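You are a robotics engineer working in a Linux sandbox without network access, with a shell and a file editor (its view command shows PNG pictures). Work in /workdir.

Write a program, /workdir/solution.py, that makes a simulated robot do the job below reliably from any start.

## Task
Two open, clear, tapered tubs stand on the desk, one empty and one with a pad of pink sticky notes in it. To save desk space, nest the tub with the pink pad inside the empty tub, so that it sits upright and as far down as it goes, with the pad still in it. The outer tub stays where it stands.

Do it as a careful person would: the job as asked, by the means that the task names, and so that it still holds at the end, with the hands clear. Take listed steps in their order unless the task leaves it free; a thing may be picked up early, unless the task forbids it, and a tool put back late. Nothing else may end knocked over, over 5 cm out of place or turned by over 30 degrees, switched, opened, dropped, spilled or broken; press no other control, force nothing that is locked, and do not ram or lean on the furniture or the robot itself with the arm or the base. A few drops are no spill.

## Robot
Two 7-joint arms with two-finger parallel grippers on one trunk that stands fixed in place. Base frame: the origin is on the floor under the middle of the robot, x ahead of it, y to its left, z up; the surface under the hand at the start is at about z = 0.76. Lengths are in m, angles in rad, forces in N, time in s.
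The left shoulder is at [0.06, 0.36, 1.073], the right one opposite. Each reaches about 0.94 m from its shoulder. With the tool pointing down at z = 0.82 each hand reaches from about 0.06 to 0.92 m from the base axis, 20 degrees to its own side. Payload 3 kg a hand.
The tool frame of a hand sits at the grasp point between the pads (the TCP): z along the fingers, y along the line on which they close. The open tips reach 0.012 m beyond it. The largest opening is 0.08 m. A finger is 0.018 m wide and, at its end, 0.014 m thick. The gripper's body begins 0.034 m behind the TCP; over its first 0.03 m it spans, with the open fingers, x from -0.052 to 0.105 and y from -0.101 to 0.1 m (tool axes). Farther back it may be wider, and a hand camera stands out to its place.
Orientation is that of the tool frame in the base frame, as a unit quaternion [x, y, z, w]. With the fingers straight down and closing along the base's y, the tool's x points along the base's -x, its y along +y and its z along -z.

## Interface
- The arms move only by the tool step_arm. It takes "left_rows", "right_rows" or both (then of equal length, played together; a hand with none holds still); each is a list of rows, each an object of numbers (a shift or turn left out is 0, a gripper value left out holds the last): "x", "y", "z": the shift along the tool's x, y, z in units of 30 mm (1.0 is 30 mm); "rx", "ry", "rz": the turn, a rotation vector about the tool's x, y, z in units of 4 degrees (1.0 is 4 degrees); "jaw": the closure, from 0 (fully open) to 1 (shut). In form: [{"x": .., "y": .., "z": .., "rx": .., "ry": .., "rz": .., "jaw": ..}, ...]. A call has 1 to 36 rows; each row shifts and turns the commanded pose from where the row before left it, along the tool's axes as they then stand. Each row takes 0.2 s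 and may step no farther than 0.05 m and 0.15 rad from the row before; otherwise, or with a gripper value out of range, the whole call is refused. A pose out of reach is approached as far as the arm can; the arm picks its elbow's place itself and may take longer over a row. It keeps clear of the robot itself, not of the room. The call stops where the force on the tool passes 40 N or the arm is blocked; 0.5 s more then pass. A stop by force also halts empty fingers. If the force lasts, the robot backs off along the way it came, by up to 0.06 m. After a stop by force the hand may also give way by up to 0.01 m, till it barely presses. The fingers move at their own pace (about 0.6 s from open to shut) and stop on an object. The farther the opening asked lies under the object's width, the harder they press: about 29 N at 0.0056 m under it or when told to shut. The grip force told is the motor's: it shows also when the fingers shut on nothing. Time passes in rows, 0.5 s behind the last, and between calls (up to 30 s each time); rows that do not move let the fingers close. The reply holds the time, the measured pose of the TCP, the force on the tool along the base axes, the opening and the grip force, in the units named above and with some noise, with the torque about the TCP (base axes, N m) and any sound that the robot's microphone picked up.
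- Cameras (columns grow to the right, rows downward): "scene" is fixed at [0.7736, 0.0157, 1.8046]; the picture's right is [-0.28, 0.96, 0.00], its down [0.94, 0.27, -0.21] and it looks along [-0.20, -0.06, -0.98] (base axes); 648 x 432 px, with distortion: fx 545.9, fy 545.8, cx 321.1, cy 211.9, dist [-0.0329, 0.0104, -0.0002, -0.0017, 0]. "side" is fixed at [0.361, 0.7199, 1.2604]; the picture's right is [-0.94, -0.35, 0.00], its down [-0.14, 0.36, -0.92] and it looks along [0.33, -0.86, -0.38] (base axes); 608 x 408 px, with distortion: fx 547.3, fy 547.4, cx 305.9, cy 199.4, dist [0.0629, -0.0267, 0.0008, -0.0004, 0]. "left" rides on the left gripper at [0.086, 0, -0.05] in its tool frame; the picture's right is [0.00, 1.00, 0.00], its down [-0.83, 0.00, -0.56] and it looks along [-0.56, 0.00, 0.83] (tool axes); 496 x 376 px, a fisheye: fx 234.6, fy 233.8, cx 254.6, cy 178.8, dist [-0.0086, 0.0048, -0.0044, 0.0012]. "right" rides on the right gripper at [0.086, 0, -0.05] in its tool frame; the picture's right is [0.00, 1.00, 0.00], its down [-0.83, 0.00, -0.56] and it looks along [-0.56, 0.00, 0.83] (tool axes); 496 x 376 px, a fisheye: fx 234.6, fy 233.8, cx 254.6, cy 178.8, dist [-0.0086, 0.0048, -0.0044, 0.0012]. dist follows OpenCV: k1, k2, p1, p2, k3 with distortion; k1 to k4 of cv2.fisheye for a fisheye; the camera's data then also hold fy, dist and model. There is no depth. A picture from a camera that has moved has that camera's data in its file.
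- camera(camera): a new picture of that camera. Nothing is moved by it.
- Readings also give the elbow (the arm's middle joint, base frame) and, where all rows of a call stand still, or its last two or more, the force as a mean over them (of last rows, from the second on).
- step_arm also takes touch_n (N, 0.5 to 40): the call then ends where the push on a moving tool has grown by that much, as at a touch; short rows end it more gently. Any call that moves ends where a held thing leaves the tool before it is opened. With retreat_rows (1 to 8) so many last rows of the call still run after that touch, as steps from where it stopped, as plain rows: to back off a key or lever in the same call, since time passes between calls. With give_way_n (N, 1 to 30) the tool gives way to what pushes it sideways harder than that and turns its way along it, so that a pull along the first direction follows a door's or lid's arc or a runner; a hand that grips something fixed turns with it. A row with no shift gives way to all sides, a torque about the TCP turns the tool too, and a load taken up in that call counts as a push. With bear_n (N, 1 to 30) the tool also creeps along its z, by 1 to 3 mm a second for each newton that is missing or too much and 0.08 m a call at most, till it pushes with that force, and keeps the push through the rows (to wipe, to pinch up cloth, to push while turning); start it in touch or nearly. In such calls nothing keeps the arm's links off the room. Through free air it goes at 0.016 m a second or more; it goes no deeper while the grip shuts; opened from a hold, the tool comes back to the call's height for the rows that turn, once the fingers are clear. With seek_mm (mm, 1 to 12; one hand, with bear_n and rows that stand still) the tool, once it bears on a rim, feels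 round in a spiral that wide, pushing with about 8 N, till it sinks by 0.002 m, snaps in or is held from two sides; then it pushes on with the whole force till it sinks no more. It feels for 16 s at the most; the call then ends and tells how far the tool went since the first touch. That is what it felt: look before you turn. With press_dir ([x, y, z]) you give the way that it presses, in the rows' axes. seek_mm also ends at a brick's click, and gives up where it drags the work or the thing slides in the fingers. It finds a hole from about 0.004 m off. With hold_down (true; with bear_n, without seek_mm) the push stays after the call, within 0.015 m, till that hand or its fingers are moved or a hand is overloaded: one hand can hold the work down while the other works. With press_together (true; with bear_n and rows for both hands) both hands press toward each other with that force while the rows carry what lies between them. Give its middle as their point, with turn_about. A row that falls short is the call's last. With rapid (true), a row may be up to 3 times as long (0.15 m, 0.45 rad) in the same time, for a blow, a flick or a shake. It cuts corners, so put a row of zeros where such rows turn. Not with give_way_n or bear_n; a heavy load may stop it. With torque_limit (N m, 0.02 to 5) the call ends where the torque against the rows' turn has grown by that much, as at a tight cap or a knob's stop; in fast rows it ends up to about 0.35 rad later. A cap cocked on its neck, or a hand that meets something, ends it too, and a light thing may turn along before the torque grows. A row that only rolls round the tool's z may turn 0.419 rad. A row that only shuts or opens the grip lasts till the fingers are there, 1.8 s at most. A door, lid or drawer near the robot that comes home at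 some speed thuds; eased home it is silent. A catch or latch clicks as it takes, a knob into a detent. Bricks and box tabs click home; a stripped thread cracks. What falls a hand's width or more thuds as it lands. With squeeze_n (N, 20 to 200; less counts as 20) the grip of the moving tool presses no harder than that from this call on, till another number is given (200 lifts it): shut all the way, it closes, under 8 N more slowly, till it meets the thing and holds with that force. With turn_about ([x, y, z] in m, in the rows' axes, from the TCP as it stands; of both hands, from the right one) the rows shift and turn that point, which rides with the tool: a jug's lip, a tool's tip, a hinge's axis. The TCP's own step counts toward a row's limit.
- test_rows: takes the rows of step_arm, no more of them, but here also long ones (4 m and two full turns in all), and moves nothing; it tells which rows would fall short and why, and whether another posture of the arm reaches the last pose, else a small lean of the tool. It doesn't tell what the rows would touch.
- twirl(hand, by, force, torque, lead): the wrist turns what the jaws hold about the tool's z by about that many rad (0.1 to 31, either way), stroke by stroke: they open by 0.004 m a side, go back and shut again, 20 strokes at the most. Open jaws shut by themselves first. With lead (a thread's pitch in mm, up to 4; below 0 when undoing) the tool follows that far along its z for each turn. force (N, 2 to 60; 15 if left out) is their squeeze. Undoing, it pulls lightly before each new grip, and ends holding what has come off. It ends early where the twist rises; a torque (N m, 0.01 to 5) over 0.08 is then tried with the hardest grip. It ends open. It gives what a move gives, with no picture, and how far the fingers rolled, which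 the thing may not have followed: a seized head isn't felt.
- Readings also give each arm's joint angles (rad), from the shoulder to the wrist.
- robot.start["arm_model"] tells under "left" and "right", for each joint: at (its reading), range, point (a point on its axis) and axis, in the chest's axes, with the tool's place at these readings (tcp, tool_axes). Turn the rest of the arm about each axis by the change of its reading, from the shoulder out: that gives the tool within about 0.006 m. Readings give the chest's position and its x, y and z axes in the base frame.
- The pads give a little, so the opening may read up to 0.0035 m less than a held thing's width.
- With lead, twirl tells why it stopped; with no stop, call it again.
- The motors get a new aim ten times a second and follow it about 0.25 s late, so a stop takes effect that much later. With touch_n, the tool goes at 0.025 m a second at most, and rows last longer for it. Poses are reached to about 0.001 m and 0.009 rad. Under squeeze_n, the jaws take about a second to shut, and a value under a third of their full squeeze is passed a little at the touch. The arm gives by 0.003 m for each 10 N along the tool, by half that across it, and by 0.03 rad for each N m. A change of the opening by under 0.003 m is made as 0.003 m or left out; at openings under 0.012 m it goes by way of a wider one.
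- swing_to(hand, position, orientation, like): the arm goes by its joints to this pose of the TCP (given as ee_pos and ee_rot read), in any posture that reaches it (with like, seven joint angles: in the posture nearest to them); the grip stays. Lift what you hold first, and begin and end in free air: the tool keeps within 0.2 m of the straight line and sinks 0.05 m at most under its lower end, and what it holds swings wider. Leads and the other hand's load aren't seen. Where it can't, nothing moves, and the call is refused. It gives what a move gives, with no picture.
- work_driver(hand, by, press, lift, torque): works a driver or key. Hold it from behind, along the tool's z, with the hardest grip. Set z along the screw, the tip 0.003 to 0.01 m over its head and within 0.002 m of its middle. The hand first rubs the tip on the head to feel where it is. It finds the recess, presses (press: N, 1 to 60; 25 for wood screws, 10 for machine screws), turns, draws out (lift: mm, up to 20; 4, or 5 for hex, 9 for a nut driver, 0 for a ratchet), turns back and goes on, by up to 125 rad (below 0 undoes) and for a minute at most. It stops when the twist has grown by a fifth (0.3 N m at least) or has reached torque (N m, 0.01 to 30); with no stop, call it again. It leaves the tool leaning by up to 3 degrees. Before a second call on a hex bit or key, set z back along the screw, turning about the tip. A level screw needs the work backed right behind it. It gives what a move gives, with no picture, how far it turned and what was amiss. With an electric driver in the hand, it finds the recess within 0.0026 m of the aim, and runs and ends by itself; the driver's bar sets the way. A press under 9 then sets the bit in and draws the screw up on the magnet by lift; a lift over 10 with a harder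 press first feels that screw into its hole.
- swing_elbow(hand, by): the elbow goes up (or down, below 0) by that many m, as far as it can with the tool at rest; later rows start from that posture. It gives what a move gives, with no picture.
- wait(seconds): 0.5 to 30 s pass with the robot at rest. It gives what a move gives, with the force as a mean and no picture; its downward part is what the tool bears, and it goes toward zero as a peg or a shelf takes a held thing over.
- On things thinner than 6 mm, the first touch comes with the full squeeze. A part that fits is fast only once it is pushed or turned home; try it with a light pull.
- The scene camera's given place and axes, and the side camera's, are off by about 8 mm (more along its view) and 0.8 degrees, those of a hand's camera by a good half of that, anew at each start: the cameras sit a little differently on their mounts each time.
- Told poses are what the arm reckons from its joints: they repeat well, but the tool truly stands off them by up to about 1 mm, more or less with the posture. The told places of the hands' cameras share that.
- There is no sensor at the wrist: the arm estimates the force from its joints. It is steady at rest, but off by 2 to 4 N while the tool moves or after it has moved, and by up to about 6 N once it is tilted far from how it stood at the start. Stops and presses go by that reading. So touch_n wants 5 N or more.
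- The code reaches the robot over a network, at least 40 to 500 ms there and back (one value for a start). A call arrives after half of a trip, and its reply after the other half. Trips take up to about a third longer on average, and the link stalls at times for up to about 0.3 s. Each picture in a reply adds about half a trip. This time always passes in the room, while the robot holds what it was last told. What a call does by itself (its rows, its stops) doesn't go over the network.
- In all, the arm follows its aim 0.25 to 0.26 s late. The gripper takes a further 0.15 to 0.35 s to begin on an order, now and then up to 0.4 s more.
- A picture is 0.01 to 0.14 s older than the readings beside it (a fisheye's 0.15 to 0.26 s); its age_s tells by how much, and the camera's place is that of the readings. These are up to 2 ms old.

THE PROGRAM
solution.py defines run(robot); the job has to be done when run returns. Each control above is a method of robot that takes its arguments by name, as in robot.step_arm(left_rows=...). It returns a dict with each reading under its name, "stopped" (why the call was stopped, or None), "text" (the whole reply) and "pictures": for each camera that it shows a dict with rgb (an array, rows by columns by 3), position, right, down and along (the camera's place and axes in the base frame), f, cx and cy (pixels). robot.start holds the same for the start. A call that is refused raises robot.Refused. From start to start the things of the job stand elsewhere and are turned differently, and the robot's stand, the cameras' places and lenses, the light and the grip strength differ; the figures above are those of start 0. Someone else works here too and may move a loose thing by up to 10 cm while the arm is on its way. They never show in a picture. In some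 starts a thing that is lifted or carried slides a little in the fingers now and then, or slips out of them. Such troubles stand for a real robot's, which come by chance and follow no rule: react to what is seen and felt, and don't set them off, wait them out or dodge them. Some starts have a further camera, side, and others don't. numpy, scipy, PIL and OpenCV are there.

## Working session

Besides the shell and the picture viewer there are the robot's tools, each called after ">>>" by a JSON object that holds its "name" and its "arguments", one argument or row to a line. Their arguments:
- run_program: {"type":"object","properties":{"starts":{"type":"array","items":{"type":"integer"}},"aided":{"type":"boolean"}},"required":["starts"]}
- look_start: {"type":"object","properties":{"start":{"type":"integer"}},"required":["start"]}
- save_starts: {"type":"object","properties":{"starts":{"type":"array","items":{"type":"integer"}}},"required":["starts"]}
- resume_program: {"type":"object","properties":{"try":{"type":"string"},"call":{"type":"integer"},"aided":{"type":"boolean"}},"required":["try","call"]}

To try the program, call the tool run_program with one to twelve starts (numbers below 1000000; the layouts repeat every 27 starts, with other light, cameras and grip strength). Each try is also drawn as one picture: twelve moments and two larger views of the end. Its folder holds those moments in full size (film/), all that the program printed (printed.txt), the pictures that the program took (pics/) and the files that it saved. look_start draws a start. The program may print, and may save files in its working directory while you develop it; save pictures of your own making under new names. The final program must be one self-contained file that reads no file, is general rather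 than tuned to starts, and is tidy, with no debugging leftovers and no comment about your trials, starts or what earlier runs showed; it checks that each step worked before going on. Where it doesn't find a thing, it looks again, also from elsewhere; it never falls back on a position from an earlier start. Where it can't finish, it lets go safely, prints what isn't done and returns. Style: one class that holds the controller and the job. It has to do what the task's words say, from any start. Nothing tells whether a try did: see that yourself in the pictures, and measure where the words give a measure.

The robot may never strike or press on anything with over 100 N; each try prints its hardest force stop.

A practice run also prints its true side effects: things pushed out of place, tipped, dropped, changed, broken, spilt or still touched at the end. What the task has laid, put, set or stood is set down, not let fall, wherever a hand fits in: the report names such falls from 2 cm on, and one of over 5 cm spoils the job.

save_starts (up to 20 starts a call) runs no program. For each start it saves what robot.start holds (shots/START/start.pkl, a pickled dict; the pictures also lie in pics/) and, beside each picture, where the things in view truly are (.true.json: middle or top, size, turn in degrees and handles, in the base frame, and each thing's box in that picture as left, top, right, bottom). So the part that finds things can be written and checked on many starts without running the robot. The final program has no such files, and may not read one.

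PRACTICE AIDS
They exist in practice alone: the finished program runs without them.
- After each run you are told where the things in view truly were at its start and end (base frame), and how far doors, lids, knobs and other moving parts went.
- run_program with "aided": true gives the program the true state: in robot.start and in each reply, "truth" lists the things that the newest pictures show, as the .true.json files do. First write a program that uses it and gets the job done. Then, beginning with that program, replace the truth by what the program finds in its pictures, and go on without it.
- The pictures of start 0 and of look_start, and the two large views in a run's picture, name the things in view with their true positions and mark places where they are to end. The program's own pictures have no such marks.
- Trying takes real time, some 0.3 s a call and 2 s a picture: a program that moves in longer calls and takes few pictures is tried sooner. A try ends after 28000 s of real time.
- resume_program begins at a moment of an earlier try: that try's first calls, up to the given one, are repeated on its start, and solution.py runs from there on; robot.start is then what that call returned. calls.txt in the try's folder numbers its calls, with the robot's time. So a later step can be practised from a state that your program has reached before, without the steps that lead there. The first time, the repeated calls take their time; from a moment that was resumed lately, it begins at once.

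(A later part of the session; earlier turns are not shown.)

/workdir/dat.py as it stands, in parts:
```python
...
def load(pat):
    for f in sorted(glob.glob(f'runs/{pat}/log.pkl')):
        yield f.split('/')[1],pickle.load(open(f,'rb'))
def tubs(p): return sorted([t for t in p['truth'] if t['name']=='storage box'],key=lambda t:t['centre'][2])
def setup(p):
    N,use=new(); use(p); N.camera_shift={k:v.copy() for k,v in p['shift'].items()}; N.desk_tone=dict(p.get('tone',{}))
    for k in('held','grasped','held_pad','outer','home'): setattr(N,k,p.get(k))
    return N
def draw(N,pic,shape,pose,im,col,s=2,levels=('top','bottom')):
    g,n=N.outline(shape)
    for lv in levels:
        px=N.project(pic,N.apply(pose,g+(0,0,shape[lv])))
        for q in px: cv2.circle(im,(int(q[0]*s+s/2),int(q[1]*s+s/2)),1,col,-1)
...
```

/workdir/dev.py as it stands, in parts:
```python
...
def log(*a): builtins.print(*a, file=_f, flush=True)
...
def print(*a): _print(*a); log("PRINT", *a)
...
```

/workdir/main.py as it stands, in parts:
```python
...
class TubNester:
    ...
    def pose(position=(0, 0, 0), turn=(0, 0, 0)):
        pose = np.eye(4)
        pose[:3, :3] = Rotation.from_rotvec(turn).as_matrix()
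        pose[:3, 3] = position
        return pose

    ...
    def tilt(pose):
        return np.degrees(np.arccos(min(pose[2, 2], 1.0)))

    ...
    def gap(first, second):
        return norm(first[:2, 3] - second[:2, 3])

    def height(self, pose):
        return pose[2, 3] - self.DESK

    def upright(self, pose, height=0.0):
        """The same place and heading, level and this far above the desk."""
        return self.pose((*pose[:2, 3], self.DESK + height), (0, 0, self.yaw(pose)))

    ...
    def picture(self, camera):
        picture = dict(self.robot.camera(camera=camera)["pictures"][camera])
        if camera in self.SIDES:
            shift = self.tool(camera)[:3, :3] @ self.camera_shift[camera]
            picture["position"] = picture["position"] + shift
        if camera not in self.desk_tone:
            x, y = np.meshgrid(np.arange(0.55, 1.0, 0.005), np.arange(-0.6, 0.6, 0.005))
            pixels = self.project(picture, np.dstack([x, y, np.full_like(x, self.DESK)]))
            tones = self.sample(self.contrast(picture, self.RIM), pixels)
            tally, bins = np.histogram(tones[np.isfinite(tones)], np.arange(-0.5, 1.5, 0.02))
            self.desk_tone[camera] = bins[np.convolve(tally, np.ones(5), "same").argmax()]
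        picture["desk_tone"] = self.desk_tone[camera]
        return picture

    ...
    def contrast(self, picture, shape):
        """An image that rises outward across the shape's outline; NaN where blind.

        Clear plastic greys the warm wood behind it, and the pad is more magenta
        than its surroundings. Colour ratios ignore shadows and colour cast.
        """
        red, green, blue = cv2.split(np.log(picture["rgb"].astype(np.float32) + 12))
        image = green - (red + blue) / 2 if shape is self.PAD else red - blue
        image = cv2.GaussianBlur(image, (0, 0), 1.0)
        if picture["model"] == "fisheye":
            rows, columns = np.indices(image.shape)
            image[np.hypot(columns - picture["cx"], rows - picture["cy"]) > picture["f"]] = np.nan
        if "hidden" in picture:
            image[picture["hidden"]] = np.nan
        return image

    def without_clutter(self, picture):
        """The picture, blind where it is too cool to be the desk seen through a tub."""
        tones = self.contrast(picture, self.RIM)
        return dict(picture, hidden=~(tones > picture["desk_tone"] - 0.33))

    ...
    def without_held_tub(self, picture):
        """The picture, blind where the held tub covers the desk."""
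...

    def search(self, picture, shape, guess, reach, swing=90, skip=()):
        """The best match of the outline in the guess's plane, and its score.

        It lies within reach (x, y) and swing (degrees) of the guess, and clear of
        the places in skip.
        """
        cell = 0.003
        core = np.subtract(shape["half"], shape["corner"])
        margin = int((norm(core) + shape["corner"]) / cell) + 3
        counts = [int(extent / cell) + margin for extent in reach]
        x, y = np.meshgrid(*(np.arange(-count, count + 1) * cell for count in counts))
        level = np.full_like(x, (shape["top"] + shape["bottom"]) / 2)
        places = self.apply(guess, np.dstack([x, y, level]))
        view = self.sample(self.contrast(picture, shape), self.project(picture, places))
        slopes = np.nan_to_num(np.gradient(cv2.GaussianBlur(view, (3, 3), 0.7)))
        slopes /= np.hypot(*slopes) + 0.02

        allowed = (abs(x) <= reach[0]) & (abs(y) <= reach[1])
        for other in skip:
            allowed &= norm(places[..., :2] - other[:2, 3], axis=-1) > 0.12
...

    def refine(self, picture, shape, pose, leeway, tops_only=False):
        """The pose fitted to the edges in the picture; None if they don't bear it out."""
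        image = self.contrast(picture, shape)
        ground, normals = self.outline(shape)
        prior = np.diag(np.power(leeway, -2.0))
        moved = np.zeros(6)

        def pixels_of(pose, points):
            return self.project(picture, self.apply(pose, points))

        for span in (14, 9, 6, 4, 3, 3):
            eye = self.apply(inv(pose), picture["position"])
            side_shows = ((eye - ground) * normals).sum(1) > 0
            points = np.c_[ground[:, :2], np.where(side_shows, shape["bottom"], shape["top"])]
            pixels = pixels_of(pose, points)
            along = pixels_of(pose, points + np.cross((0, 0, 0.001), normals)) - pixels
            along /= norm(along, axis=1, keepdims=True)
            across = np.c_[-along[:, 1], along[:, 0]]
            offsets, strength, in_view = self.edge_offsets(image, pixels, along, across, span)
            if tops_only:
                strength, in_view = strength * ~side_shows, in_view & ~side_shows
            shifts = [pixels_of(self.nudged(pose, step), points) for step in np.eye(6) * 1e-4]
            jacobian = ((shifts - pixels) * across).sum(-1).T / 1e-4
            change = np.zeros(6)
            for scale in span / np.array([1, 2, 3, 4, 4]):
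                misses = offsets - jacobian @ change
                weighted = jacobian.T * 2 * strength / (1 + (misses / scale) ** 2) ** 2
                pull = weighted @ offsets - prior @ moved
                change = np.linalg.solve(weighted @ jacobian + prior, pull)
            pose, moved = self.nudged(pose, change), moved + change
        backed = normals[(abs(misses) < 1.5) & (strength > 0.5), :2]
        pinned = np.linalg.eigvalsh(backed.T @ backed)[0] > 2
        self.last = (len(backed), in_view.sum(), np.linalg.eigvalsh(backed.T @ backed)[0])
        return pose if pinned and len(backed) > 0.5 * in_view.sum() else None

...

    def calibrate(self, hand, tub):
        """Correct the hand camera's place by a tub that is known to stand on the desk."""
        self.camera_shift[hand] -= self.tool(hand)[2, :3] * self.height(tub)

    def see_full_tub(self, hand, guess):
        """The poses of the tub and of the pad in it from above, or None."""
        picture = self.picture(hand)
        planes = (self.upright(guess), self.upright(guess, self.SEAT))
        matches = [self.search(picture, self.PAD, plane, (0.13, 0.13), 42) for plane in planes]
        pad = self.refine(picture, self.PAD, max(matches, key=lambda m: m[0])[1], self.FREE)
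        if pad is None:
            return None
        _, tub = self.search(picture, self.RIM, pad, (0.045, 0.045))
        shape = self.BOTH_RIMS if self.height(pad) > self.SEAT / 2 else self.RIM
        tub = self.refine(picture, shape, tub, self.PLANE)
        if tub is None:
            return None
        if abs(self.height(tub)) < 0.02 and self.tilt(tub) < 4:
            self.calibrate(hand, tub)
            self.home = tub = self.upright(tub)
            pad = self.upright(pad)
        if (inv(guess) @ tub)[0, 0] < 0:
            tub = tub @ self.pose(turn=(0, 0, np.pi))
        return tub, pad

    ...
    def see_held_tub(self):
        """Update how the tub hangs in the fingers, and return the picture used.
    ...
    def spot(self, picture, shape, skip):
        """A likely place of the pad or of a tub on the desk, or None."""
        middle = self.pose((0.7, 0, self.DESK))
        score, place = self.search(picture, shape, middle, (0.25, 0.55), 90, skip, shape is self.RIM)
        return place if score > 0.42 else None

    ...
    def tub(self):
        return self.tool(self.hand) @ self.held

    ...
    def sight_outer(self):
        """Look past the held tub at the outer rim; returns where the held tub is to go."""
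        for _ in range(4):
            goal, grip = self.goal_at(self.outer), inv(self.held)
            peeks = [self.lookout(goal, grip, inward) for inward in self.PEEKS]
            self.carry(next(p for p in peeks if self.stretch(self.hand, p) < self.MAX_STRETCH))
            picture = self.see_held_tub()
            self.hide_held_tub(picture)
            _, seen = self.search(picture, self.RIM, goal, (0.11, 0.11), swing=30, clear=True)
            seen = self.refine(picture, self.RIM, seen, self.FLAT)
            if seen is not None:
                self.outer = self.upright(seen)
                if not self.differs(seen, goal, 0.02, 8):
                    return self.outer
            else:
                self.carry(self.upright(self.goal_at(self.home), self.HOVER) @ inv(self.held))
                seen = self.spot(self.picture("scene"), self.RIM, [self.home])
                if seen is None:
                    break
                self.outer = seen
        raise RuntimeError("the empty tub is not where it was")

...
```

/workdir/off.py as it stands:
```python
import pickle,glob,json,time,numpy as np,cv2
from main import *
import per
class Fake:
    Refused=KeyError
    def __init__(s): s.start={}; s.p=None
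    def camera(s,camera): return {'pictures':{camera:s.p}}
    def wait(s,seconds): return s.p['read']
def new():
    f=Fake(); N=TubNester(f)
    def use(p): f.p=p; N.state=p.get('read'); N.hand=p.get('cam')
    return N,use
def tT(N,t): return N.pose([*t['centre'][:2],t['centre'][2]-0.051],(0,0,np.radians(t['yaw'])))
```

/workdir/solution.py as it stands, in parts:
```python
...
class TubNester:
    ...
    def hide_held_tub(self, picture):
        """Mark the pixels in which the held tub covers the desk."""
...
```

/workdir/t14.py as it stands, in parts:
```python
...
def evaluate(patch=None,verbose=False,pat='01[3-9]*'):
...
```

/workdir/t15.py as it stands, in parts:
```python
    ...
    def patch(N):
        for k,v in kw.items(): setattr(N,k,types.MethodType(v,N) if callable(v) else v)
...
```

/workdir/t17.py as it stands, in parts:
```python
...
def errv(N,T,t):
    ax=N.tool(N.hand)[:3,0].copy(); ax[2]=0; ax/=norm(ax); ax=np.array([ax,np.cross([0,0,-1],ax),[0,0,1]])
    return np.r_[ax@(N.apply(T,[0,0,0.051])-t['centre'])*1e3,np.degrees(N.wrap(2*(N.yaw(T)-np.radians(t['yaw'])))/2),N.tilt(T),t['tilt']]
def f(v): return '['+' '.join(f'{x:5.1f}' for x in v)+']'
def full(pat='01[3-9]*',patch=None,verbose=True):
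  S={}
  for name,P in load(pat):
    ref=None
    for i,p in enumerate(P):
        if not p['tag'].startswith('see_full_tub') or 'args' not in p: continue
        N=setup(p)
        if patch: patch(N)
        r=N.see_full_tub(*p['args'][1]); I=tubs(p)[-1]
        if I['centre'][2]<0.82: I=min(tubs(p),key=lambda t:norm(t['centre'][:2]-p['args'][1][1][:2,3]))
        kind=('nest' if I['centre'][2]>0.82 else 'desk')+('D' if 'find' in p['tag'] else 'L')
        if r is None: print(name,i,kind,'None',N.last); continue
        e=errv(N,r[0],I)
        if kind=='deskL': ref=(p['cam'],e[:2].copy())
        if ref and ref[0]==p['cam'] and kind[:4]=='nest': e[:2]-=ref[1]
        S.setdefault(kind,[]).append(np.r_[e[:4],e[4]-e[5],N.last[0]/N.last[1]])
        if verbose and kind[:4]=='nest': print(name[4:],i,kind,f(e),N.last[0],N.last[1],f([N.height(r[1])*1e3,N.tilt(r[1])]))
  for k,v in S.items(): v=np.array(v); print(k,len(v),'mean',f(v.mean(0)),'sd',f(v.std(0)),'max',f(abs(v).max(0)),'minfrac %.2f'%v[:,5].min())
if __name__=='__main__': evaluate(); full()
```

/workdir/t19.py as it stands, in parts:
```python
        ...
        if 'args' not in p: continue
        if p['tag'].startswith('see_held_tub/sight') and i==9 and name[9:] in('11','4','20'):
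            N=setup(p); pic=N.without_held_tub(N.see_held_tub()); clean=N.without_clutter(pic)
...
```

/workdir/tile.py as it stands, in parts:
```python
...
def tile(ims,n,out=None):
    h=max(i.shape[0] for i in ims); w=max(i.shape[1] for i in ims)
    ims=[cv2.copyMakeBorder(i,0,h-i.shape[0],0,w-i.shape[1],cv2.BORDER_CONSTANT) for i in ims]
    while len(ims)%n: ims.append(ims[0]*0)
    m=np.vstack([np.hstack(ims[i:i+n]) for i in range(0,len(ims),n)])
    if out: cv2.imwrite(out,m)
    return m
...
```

View /workdir/v.png

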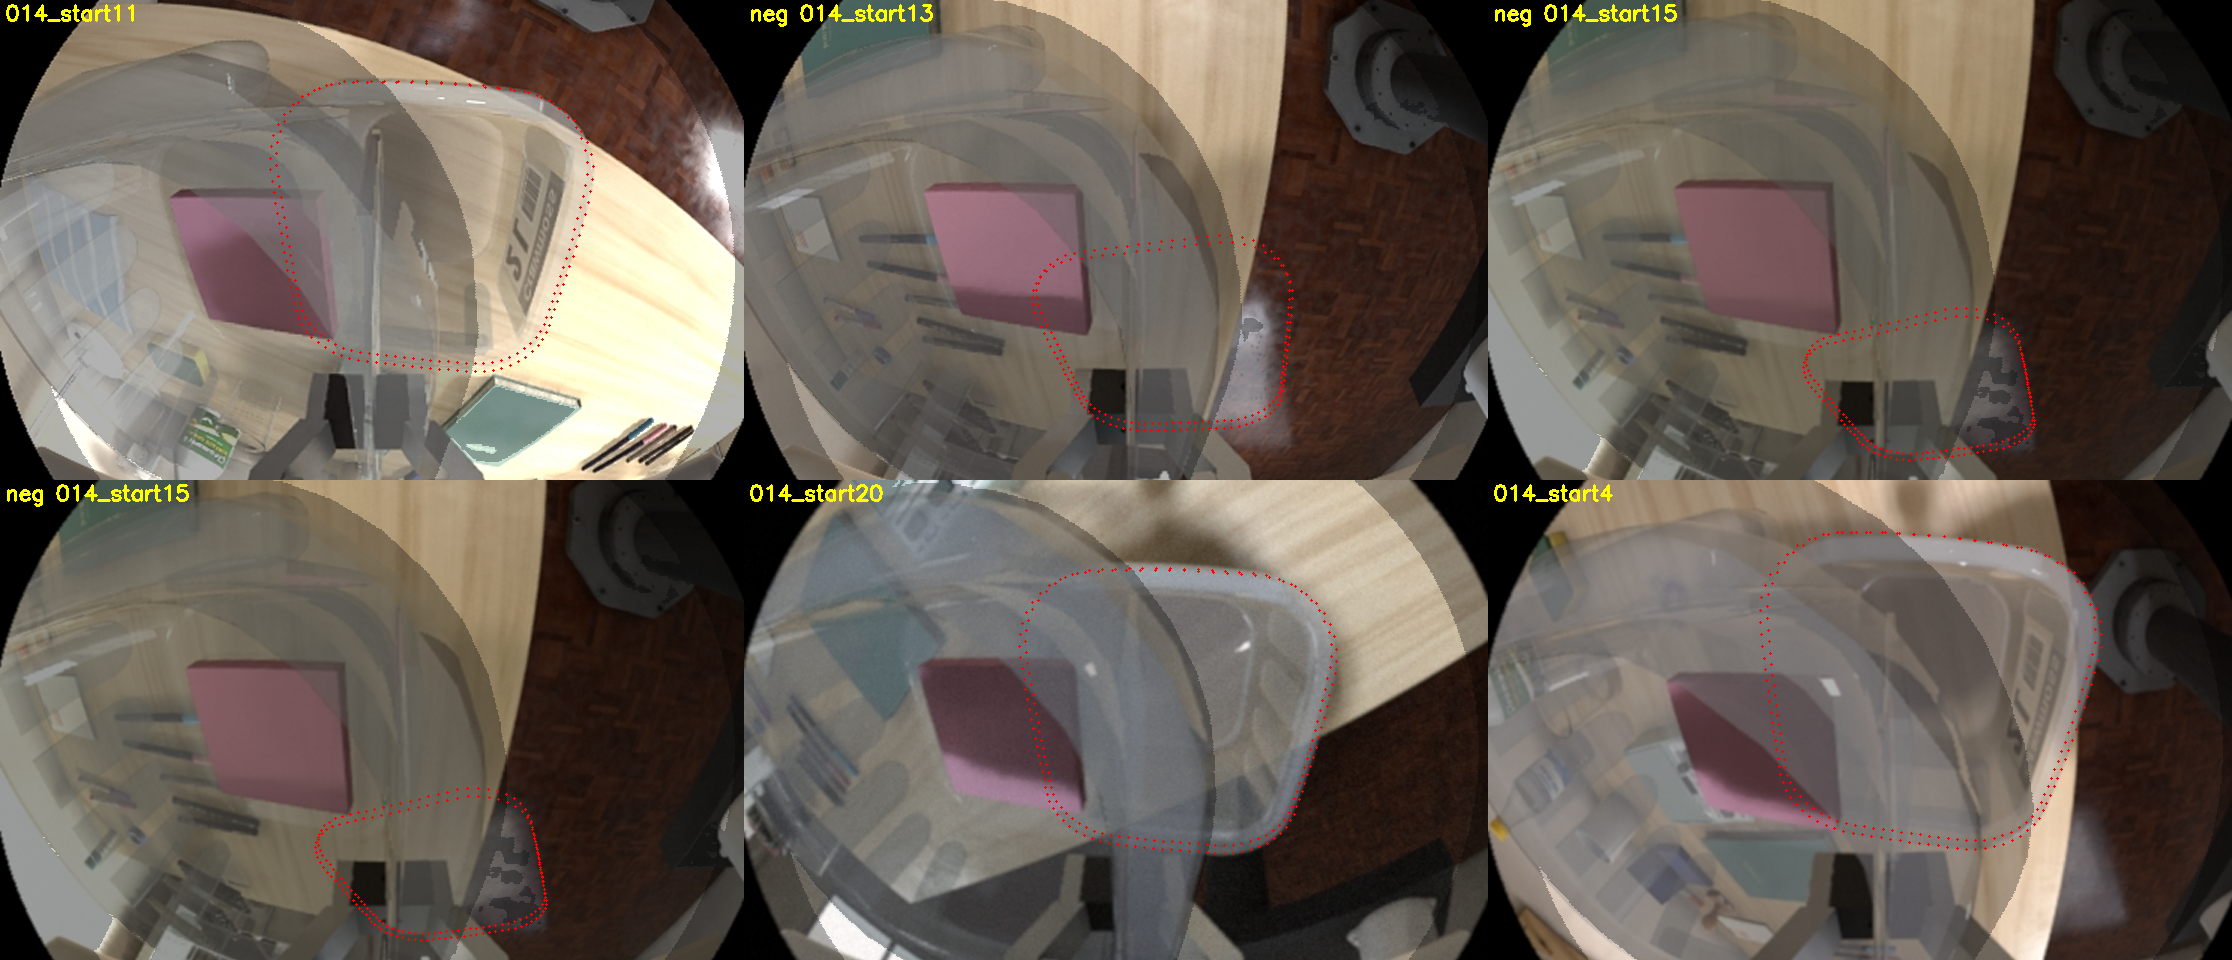

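```bash
cd /workdir && cat > t20.py <<'E'
from t17 import *
import types
def con(gain,lo):
    def contrast(self, picture, shape):
        rgb=picture["rgb"].astype(np.float32)
        red, green, blue = cv2.split(np.log(rgb + 12))
        image = green - (red + blue) / 2 if shape is self.PAD else red - blue+gain*np.clip((rgb[...,0]-lo)/(255-lo),0,1)
        image = cv2.GaussianBlur(image, (0, 0), 1.0)
        if picture["model"] == "fisheye":
            rows, columns = np.indices(image.shape)
            image[np.hypot(columns - picture["cx"], rows - picture["cy"]) > picture["f"]] = np.nan
        if "hidden" in picture: image[picture["hidden"]] = np.nan
        return image
    return lambda N: setattr(N,'contrast',types.MethodType(contrast,N))
def peek(patch=None,pat='01[3-9]*',negs=0):
  rng=np.random.default_rng(0); R=[]; bad=0; n=0
  for name,P in load(pat):
    for i,p in enumerate(P):
        if 'args' not in p or not p['tag'].startswith('see_held_tub/sight'): continue
        if i>20: continue
        N=setup(p)
        if patch: patch(N)
        clean=N.without_clutter(N.without_held_tub(N.see_held_tub())); O=tubs(p)[0]
        sc,g=N.search(clean,N.RIM,N.outer,(0.055,0.055),30); r=N.refine(clean,N.RIM,g,N.FLAT)
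        if r is None: print('None',name,i,N.last); continue
        R.append([*(errv(N,r,O)[[0,1,3]]-np.r_[errv(N,N.tub(),tubs(p)[1])[:2],0]),N.last[0]/N.last[1],N.last[2],sc])
        for k in range(negs):
            a=rng.uniform(0,7); d=rng.uniform(0.07,0.12)
            sc,g=N.search(clean,N.RIM,N.outer@N.pose((d*np.cos(a),d*np.sin(a),0)),(0.055,0.055),30); q=N.refine(clean,N.RIM,g,N.FLAT); n+=1
            if q is not None and N.gap(q,r)>0.008: bad+=1; print('  false',name,i,'%.2f'%sc,N.last,round(N.gap(q,r),3))
  R=np.array(R); print('peek',len(R),'sd',f(R.std(0)[:3]),'frac',np.round(np.sort(R[:,3])[:4],2).tolist(),'pin',R[:,4].min().round(1),'sc',np.round(np.sort(R[:,5])[:3],2).tolist(),'false',bad,n)
if __name__=='__main__':
  peek(negs=6)
  for g,lo in((0.15,200),(0.25,220),(0.3,200)):
    print(g,lo); peek(con(g,lo)); full(patch=con(g,lo),verbose=False)
E
python t20.py
```

```text
  false 014_start13 9 0.06 (12, np.int64(19), np.float64(3.924584634379203)) 0.05
  false 014_start13 18 0.09 (24, np.int64(32), np.float64(9.0081449412975)) 0.162
  false 014_start4 9 0.05 (8, np.int64(14), np.float64(2.859908296013019)) 0.049
  false 014_start7 9 0.19 (26, np.int64(47), np.float64(8.840967407711668)) 0.017
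peek 17 sd [  3.2   1.6   0.8] frac [0.52, 0.55, 0.72, 0.77] pin 7.2 sc [0.18, 0.22, 0.23] false 4 102
0.15 200
peek 17 sd [  3.2   1.8   0.7] frac [0.64, 0.72, 0.76, 0.81] pin 8.9 sc [0.24, 0.24, 0.25] false 0 0
014_start23 12 nestL None (43, np.int64(96), np.float64(15.877910455298709))
deskD 13 mean [ -1.0  -2.8  -0.0  -0.2   0.0   0.9] sd [  3.5   3.4   0.0   0.3   0.0   0.0] max [  6.8   8.6   0.0   0.8   0.0   0.9] minfrac 0.83
deskL 13 mean [  1.3  -0.6  -0.0   0.0   0.0   0.9] sd [  4.8   3.4   0.0   0.3   0.0   0.0] max [ 13.1   6.4   0.0   0.6   0.0   1.0] minfrac 0.83
nestL 27 mean [ -0.5  -0.2   0.6  -0.1  -0.1   0.9] sd [  1.7   0.8   1.3   0.5   0.6   0.1] max [  5.8   1.9   3.2   1.3   0.9   1.0] minfrac 0.67
nestD 7 mean [ -6.7  -9.8  -8.3 -64.1   2.8   0.7] sd [  3.6   6.2   5.0  40.4   1.6   0.1] max [  9.1  13.9  11.9  89.7   4.1   0.9] minfrac 0.64
0.25 220
peek 17 sd [  3.2   1.6   0.7] frac [0.72, 0.78, 0.8, 0.84] pin 8.9 sc [0.24, 0.25, 0.26] false 0 0
deskD 13 mean [ -1.0  -2.7  -0.0  -0.3   0.0   0.9] sd [  3.4   3.4   0.0   0.4   0.0   0.0] max [  6.8   8.4   0.0   1.4   0.0   0.9] minfrac 0.81
deskL 13 mean [  1.3  -0.5  -0.0  -0.0   0.0   0.9] sd [  5.1   3.3   0.0   0.3   0.0   0.0] max [ 13.3   6.4   0.0   0.6   0.0   1.0] minfrac 0.80
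nestL 28 mean [ -0.7  -0.2   0.6  -0.1  -0.0   0.9] sd [  2.1   0.9   1.4   0.5   0.6   0.1] max [  6.8   2.2   3.3   1.3   1.2   1.0] minfrac 0.68
nestD 7 mean [ -5.6  -4.6  -3.5 -12.8   1.7   0.7] sd [  6.2   6.0   4.9  57.3   1.9   0.1] max [ 17.9  14.1  11.4  89.9   5.3   0.8] minfrac 0.57
0.3 200
peek 17 sd [  3.2   1.8   0.7] frac [0.72, 0.76, 0.81, 0.81] pin 8.9 sc [0.25, 0.25, 0.26] false 0 0
014_start23 12 nestL None (43, np.int64(96), np.float64(15.86301515266847))
deskD 13 mean [ -0.9  -3.0  -0.0  -0.2   0.0   0.9] sd [  3.4   3.4   0.0   0.4   0.0   0.0] max [  6.8   8.7   0.0   0.7   0.0   0.9] minfrac 0.83
deskL 13 mean [  1.3  -0.6  -0.0   0.0   0.0   0.9] sd [  4.8   3.4   0.0   0.3   0.0   0.0] max [ 13.2   6.6   0.0   0.6   0.0   1.0] minfrac 0.83
nestL 27 mean [ -0.7  -1.0   0.2   3.1   0.1   0.9] sd [  2.7   4.4   3.0  16.4   1.1   0.1] max [ 11.0  23.1  13.8  86.9   4.9   1.0] minfrac 0.66
nestD 7 mean [ -9.2 -10.6  -7.7 -51.2   3.9   0.7] sd [  4.6   5.1   3.4  65.3   2.0   0.1] max [ 18.8  14.1  11.4  89.8   6.2   0.8] minfrac 0.56
```

```bash
cd /workdir && python - <<'E'
s=open('main.py').read()
def rep(a,b):
    global s
    assert s.count(a)==1,(s.count(a),a)
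    s=s.replace(a,b)
def between(a,b,new):
    global s
    i=s.index(a); j=s.index(b,i); s=s[:i]+new+s[j:]
rep('''        than its surroundings. Colour ratios ignore shadows and colour cast.
        """
        red, green, blue = cv2.split(np.log(picture["rgb"].astype(np.float32) + 12))
        image = green - (red + blue) / 2 if shape is self.PAD else red - blue
''','''        than its surroundings. Colour ratios ignore shadows and colour cast, but
        overexposed wood has to be given its warmth back.
        """
        rgb = picture["rgb"].astype(np.float32)
        red, green, blue = cv2.split(np.log(rgb + 12))
        glare = np.maximum(rgb[..., 0] - 220, 0) / 140
        image = green - (red + blue) / 2 if shape is self.PAD else red - blue + glare
''')
rep('''    def refine(self, picture, shape, pose, leeway, tops_only=False):
        """The pose fitted to the edges in the picture; None if they don't bear it out."""
''','''    def fit(self, picture, shape, pose, leeway):
        """The share of the outline that the picture's edges back, and the fitted pose."""
''')
rep('''            if tops_only:
''','''            if shape is self.PAD and leeway is self.FLAT:  # its sides may lie in deep shade
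''')
between('''        pinned = np.linalg.eigvalsh''','''    def calibrate''','''        pinned = np.linalg.eigvalsh(backed.T @ backed)[0] > 5
        self.last = (len(backed), in_view.sum(), np.linalg.eigvalsh(backed.T @ backed)[0])
        return (len(backed) / in_view.sum() if pinned else 0), pose

    def locate(self, picture, shape, guesses, reach, swing, leeway, skip=()):
        """The best fit of the shape near any of the guesses, or None."""
        matches = [self.search(picture, shape, g, (reach, reach), swing, skip)[1] for g in guesses]
        fits = [self.fit(picture, shape, match, leeway) for match in matches]
        share, pose = max(fits, key=lambda fit: fit[0])
        return pose if share > 0.55 else None

    def see_pad(self, picture, guess, leeway):
        return self.locate(picture, self.PAD, [guess], 0.03, 42, leeway)

''')
rep('''        level = np.full_like(x, (shape["top"] + shape["bottom"]) / 2)''','''        level = np.full_like(x, shape["top"] - 0.004)''')
between('''        planes = (self.upright(guess)''','''        if tub is None:
            return None
        if abs''','''        planes = [self.upright(guess), self.upright(guess, self.SEAT)]
        pad = self.locate(picture, self.PAD, planes, 0.13, 42, self.FREE)
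        if pad is None:
            return None
        shape = self.BOTH_RIMS if self.height(pad) > self.SEAT / 2 else self.RIM
        headings = [pad, pad @ self.pose(turn=(0, 0, np.pi / 2))]
        tub = self.locate(picture, shape, headings, 0.045, 42, self.PLANE)
''')
rep("if abs(self.height(tub)) < 0.02 and self.tilt(tub) < 4:","if abs(self.height(tub)) < 0.03 and self.tilt(tub) < 4:")
between('''        picture = self.picture(hand)
        _, tub = self.search(picture, self.RIM, guess, (0.11''','''        self.calibrate(hand, tub)
        return self.upright(tub)''','''        picture = self.without_clutter(self.picture(hand))
        headings = [guess, guess @ self.pose(turn=(0, 0, np.pi / 2))]
        tub = self.locate(picture, self.RIM, headings, 0.11, 42, self.LEVEL, [self.home])
        if tub is None or abs(self.height(tub)) > 0.03:
            return None
''')
rep('''        middle = self.pose((0.7, 0, self.DESK))
        score, place = self.search(picture, shape, middle, (0.25, 0.55), 90, skip, shape is self.RIM)
''','''        if shape is self.RIM:
            picture = self.without_clutter(picture)
        middle = self.pose((0.7, 0, self.DESK))
        score, place = self.search(picture, shape, middle, (0.25, 0.55), 90, skip)
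''')
rep('swing=90, skip=()):','swing, skip):')
rep('''            picture = self.see_held_tub()
            self.hide_held_tub(picture)
            _, seen = self.search(picture, self.RIM, goal, (0.11, 0.11), swing=30, clear=True)
            seen = self.refine(picture, self.RIM, seen, self.FLAT)
''','''            picture = self.without_clutter(self.without_held_tub(self.see_held_tub()))
            seen = self.locate(picture, self.RIM, [goal], 0.055, 30, self.FLAT)
''')
open('main.py','w').write(s)
E
cat t6.py; cat > t21.py <<'E'
from t17 import *
def peek(pat='01[3-9]*',negs=0,lim=20):
  rng=np.random.default_rng(0); R=[]; bad=0; n=0
  for name,P in load(pat):
    for i,p in enumerate(P):
        if 'args' not in p or not p['tag'].startswith('see_held_tub/sight') or i>lim: continue
        N=setup(p); clean=N.without_clutter(N.without_held_tub(N.see_held_tub())); O=tubs(p)[0]
        r=N.locate(clean,N.RIM,[N.outer],0.055,30,N.FLAT)
        if r is None: print('None',name,i,N.last,round(N.gap(N.outer,tT(N,O)),3)); continue
        R.append([*(errv(N,r,O)[[0,1,3]]-np.r_[errv(N,N.tub(),tubs(p)[1])[:2],0]),N.last[0]/N.last[1],N.last[2]])
        for k in range(negs):
            a=rng.uniform(0,7); d=rng.uniform(0.06,0.11)
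            q=N.locate(clean,N.RIM,[N.outer@N.pose((d*np.cos(a),d*np.sin(a),0))],0.055,30,N.FLAT); n+=1
            if q is not None and N.gap(q,r)>0.008: bad+=1; print('  false',name,i,N.last,round(N.gap(q,r),3))
  R=np.array(R); print('peek',len(R),'sd',f(R.std(0)[:3]),'max',f(abs(R).max(0)[:3]),'frac',np.round(np.sort(R[:,3])[:4],2).tolist(),'pin',R[:,4].min().round(1),'false',bad,n)
def spyfit(N):
    fit=N.fit; N.shares=[]
    def g(*a): r=fit(*a); N.shares.append(round(float(r[0]),2)); return r
    N.fit=g
def looks(pat='01[3-9]*'):
  S={}
  for name,P in load(pat):
    ref=None
    for i,p in enumerate(P):
        fn=p['tag'].split('/')[0]
        if fn not in('see_full_tub','see_empty_tub') or 'args' not in p: continue
        N=setup(p); spyfit(N); r=getattr(N,fn)(*p['args'][1]); I=tubs(p)[-1]
        if I['centre'][2]<0.82: I=min(tubs(p),key=lambda t:norm(t['centre'][:2]-p['args'][1][1][:2,3]))
        kind=('empty' if 'empty' in fn else 'nest' if I['centre'][2]>0.82 else 'desk')+('D' if 'find' in p['tag'] else 'L')
        if r is None: print(name,i,kind,'None',N.shares); continue
        e=errv(N,r if 'empty' in fn else r[0],I)
        if kind=='deskL': ref=(p['cam'],e[:2].copy())
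        if ref and ref[0]==p['cam'] and kind[:4]=='nest': e[:2]-=ref[1]
        if abs(e[3])>3 or abs(e[2])>4: print(name,i,kind,f(e),N.shares)
        S.setdefault(kind,[]).append(np.r_[e[:4],e[4]-e[5],max(N.shares[-2:]),abs(N.shares[-1]-N.shares[-2]),max(N.shares[:2])])
  for k,v in S.items(): v=np.array(v); print(k,len(v),'mean',f(v.mean(0)[:5]),'sd',f(v.std(0)[:5]),'max',f(abs(v).max(0)[:5]),'share %.2f margin %.2f pad %.2f'%tuple(v[:,5:].min(0)))
def picks(pat='01[3-9]*'):
  R=[]
  for name,P in load(pat):
    for i,p in enumerate(P):
        if not p['tag'].startswith('see_full_tub/pick_up') or 'args' not in p: continue
        N=setup(p); r=N.see_full_tub(*p['args'][1]); sh=N.camera_shift; row=[]
        if r is None: continue
        for q in P[i+1:i+4]:
            if not q['tag'].startswith('pick_up'): break
            M=setup(q); M.camera_shift=sh; b=M.see_pad(M.picture(q['cam']),r[1],M.FLAT); row.append(np.nan if b is None else N.gap(b,r[1])*1e3)
            if b is None: print('none',name,i,M.last)
        if len(row)==3: R.append(row)
  print('pad gaps at pick',len(R),f(np.nanmean(R,0)),f(np.nanmax(R,0)))
if __name__=='__main__': evaluate(); peek(negs=6); looks(); picks()
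E
python t21.py
```

```text
from off import *
N,use=new(); W=[]
for s in range(40):
    P=per.load(s); O,A=per.truth(s); p=P['scene']; mid=N.pose((0.7,0,0.76)); t=time.process_time()
    a,pa=N.search(p,N.PAD,mid,(0.25,0.55),90,[],None); a2,_=N.search(p,N.PAD,mid,(0.25,0.55),90,[pa],None)
    o,po=N.search(p,N.RIM,mid,(0.25,0.55),90,[pa],0.33); o2,_=N.search(p,N.RIM,mid,(0.25,0.55),90,[pa,po],0.33)
    W.append((s,a,a2,norm(pa[:2,3]-A[:2])*1e3,o,o2,norm(po[:2,3]-O[:2])*1e3,abs(np.degrees(N.wrap(2*(N.yaw(po)-O[2]))/2)),(time.process_time()-t)/4))
np.set_printoptions(precision=2,suppress=True,linewidth=150); W=np.array(W); print('s padscore 2nd err | rimscore 2nd err yawerr time'); print(np.percentile(W,[0,5,50,95,100],axis=0)); print(W[(W[:,3]>30)|(W[:,6]>30)|(W[:,7]>10)])
r=[]
for s in range(40):
    for c in('left','right'):
        p=per.load(s)[c]; y,x=np.nonzero(p['rgb'].max(2)==0); d=np.hypot(x-p['cx'],y-p['cy']); r.append((np.percentile(d,0.5)/p['f'],p['f']))
print(np.percentile(r,[0,50,100],axis=0))
n 67 fail 0 dz -0.7±0.9 droop 0.00±0.81 max 2.6 pitch -0.22±0.67 max 1.7
peek 17 sd [  3.2   1.6   0.7] max [ 11.0   3.7   2.0] frac [0.72, 0.78, 0.8, 0.84] pin 8.9 false 0 102
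014_start23 12 nestL None [1.0, 1.0, 0.45, 0.0]
deskD 13 mean [ -1.0  -2.7  -0.0  -0.3   0.0] sd [  3.4   3.4   0.0   0.4   0.0] max [  6.8   8.4   0.0   1.4   0.0] share 0.81 margin 0.11 pad 0.98
emptyD 13 mean [  0.8  -0.5  -0.0  -0.0   0.0] sd [  4.9   3.2   0.0   0.5   0.0] max [ 13.0   5.7   0.0   0.9   0.0] share 0.80 margin 0.24 pad 0.80
deskL 13 mean [  1.3  -0.5  -0.0  -0.0   0.0] sd [  5.1   3.3   0.0   0.3   0.0] max [ 13.3   6.4   0.0   0.6   0.0] share 0.80 margin 0.15 pad 0.98
nestL 27 mean [ -0.7  -0.3   0.6  -0.1  -0.0] sd [  2.1   0.9   1.4   0.6   0.7] max [  6.8   2.2   3.4   1.3   1.2] share 0.67 margin 0.15 pad 0.98
nestD 7 mean [ -0.4   0.0   0.7  -0.1   0.3] sd [  0.8   0.1   0.6   0.2   0.1] max [  1.9   0.2   1.2   0.4   0.4] share 0.72 margin 0.07 pad 1.00
pad gaps at pick 18 [  1.3   1.2   2.6] [  2.4   2.2   5.0]
```

```bash
cd /workdir && cat > t22.py <<'E'
from t21 import *
import sys
ims=[]
for a in sys.argv[1:]:
    run,i=a.split(':'); P=pickle.load(open(f'runs/{run}/log.pkl','rb')); p=P[int(i)]
    N=setup(p); fit=N.fit; im=big(p); cols=[(0,255,0),(0,200,0),(255,0,0),(0,0,255)]; k=[0]
    def g(pic,shape,pose,lee):
        r=fit(pic,shape,pose,lee); draw(N,pic,shape,r[1],im,cols[k[0]%4]); k[0]+=1; print(r[0],N.last,N.height(r[1]),N.tilt(r[1])); return r
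    N.fit=g; fn=p['tag'].split('/')[0]
    try: getattr(N,fn)(*p['args'][1])
    except RuntimeError as e: print(e)
    con=np.nan_to_num(N.contrast(p,N.RIM)); con=cv2.cvtColor(np.clip((con+0.3)*250,0,255).astype(np.uint8),cv2.COLOR_GRAY2BGR)
    ims+=[im,cv2.resize(con,None,fx=2,fy=2)]
tile(ims,2,'v.png')
E
python t22.py 014_start23:12
```

```text
1.0 (48, np.int64(48), np.float64(23.999999999999993)) 0.06762839416184585 0.8315960954736954
1.0 (48, np.int64(48), np.float64(23.999999999999993)) 0.06830994813426639 0.5546927132989983
0.4479166666666667 (43, np.int64(96), np.float64(15.86301515266847)) 0.06853004635188265 1.3308461829928027
0 (36, np.int64(96), np.float64(4.999469671829419)) 0.07688361593065074 6.540621002664972
```

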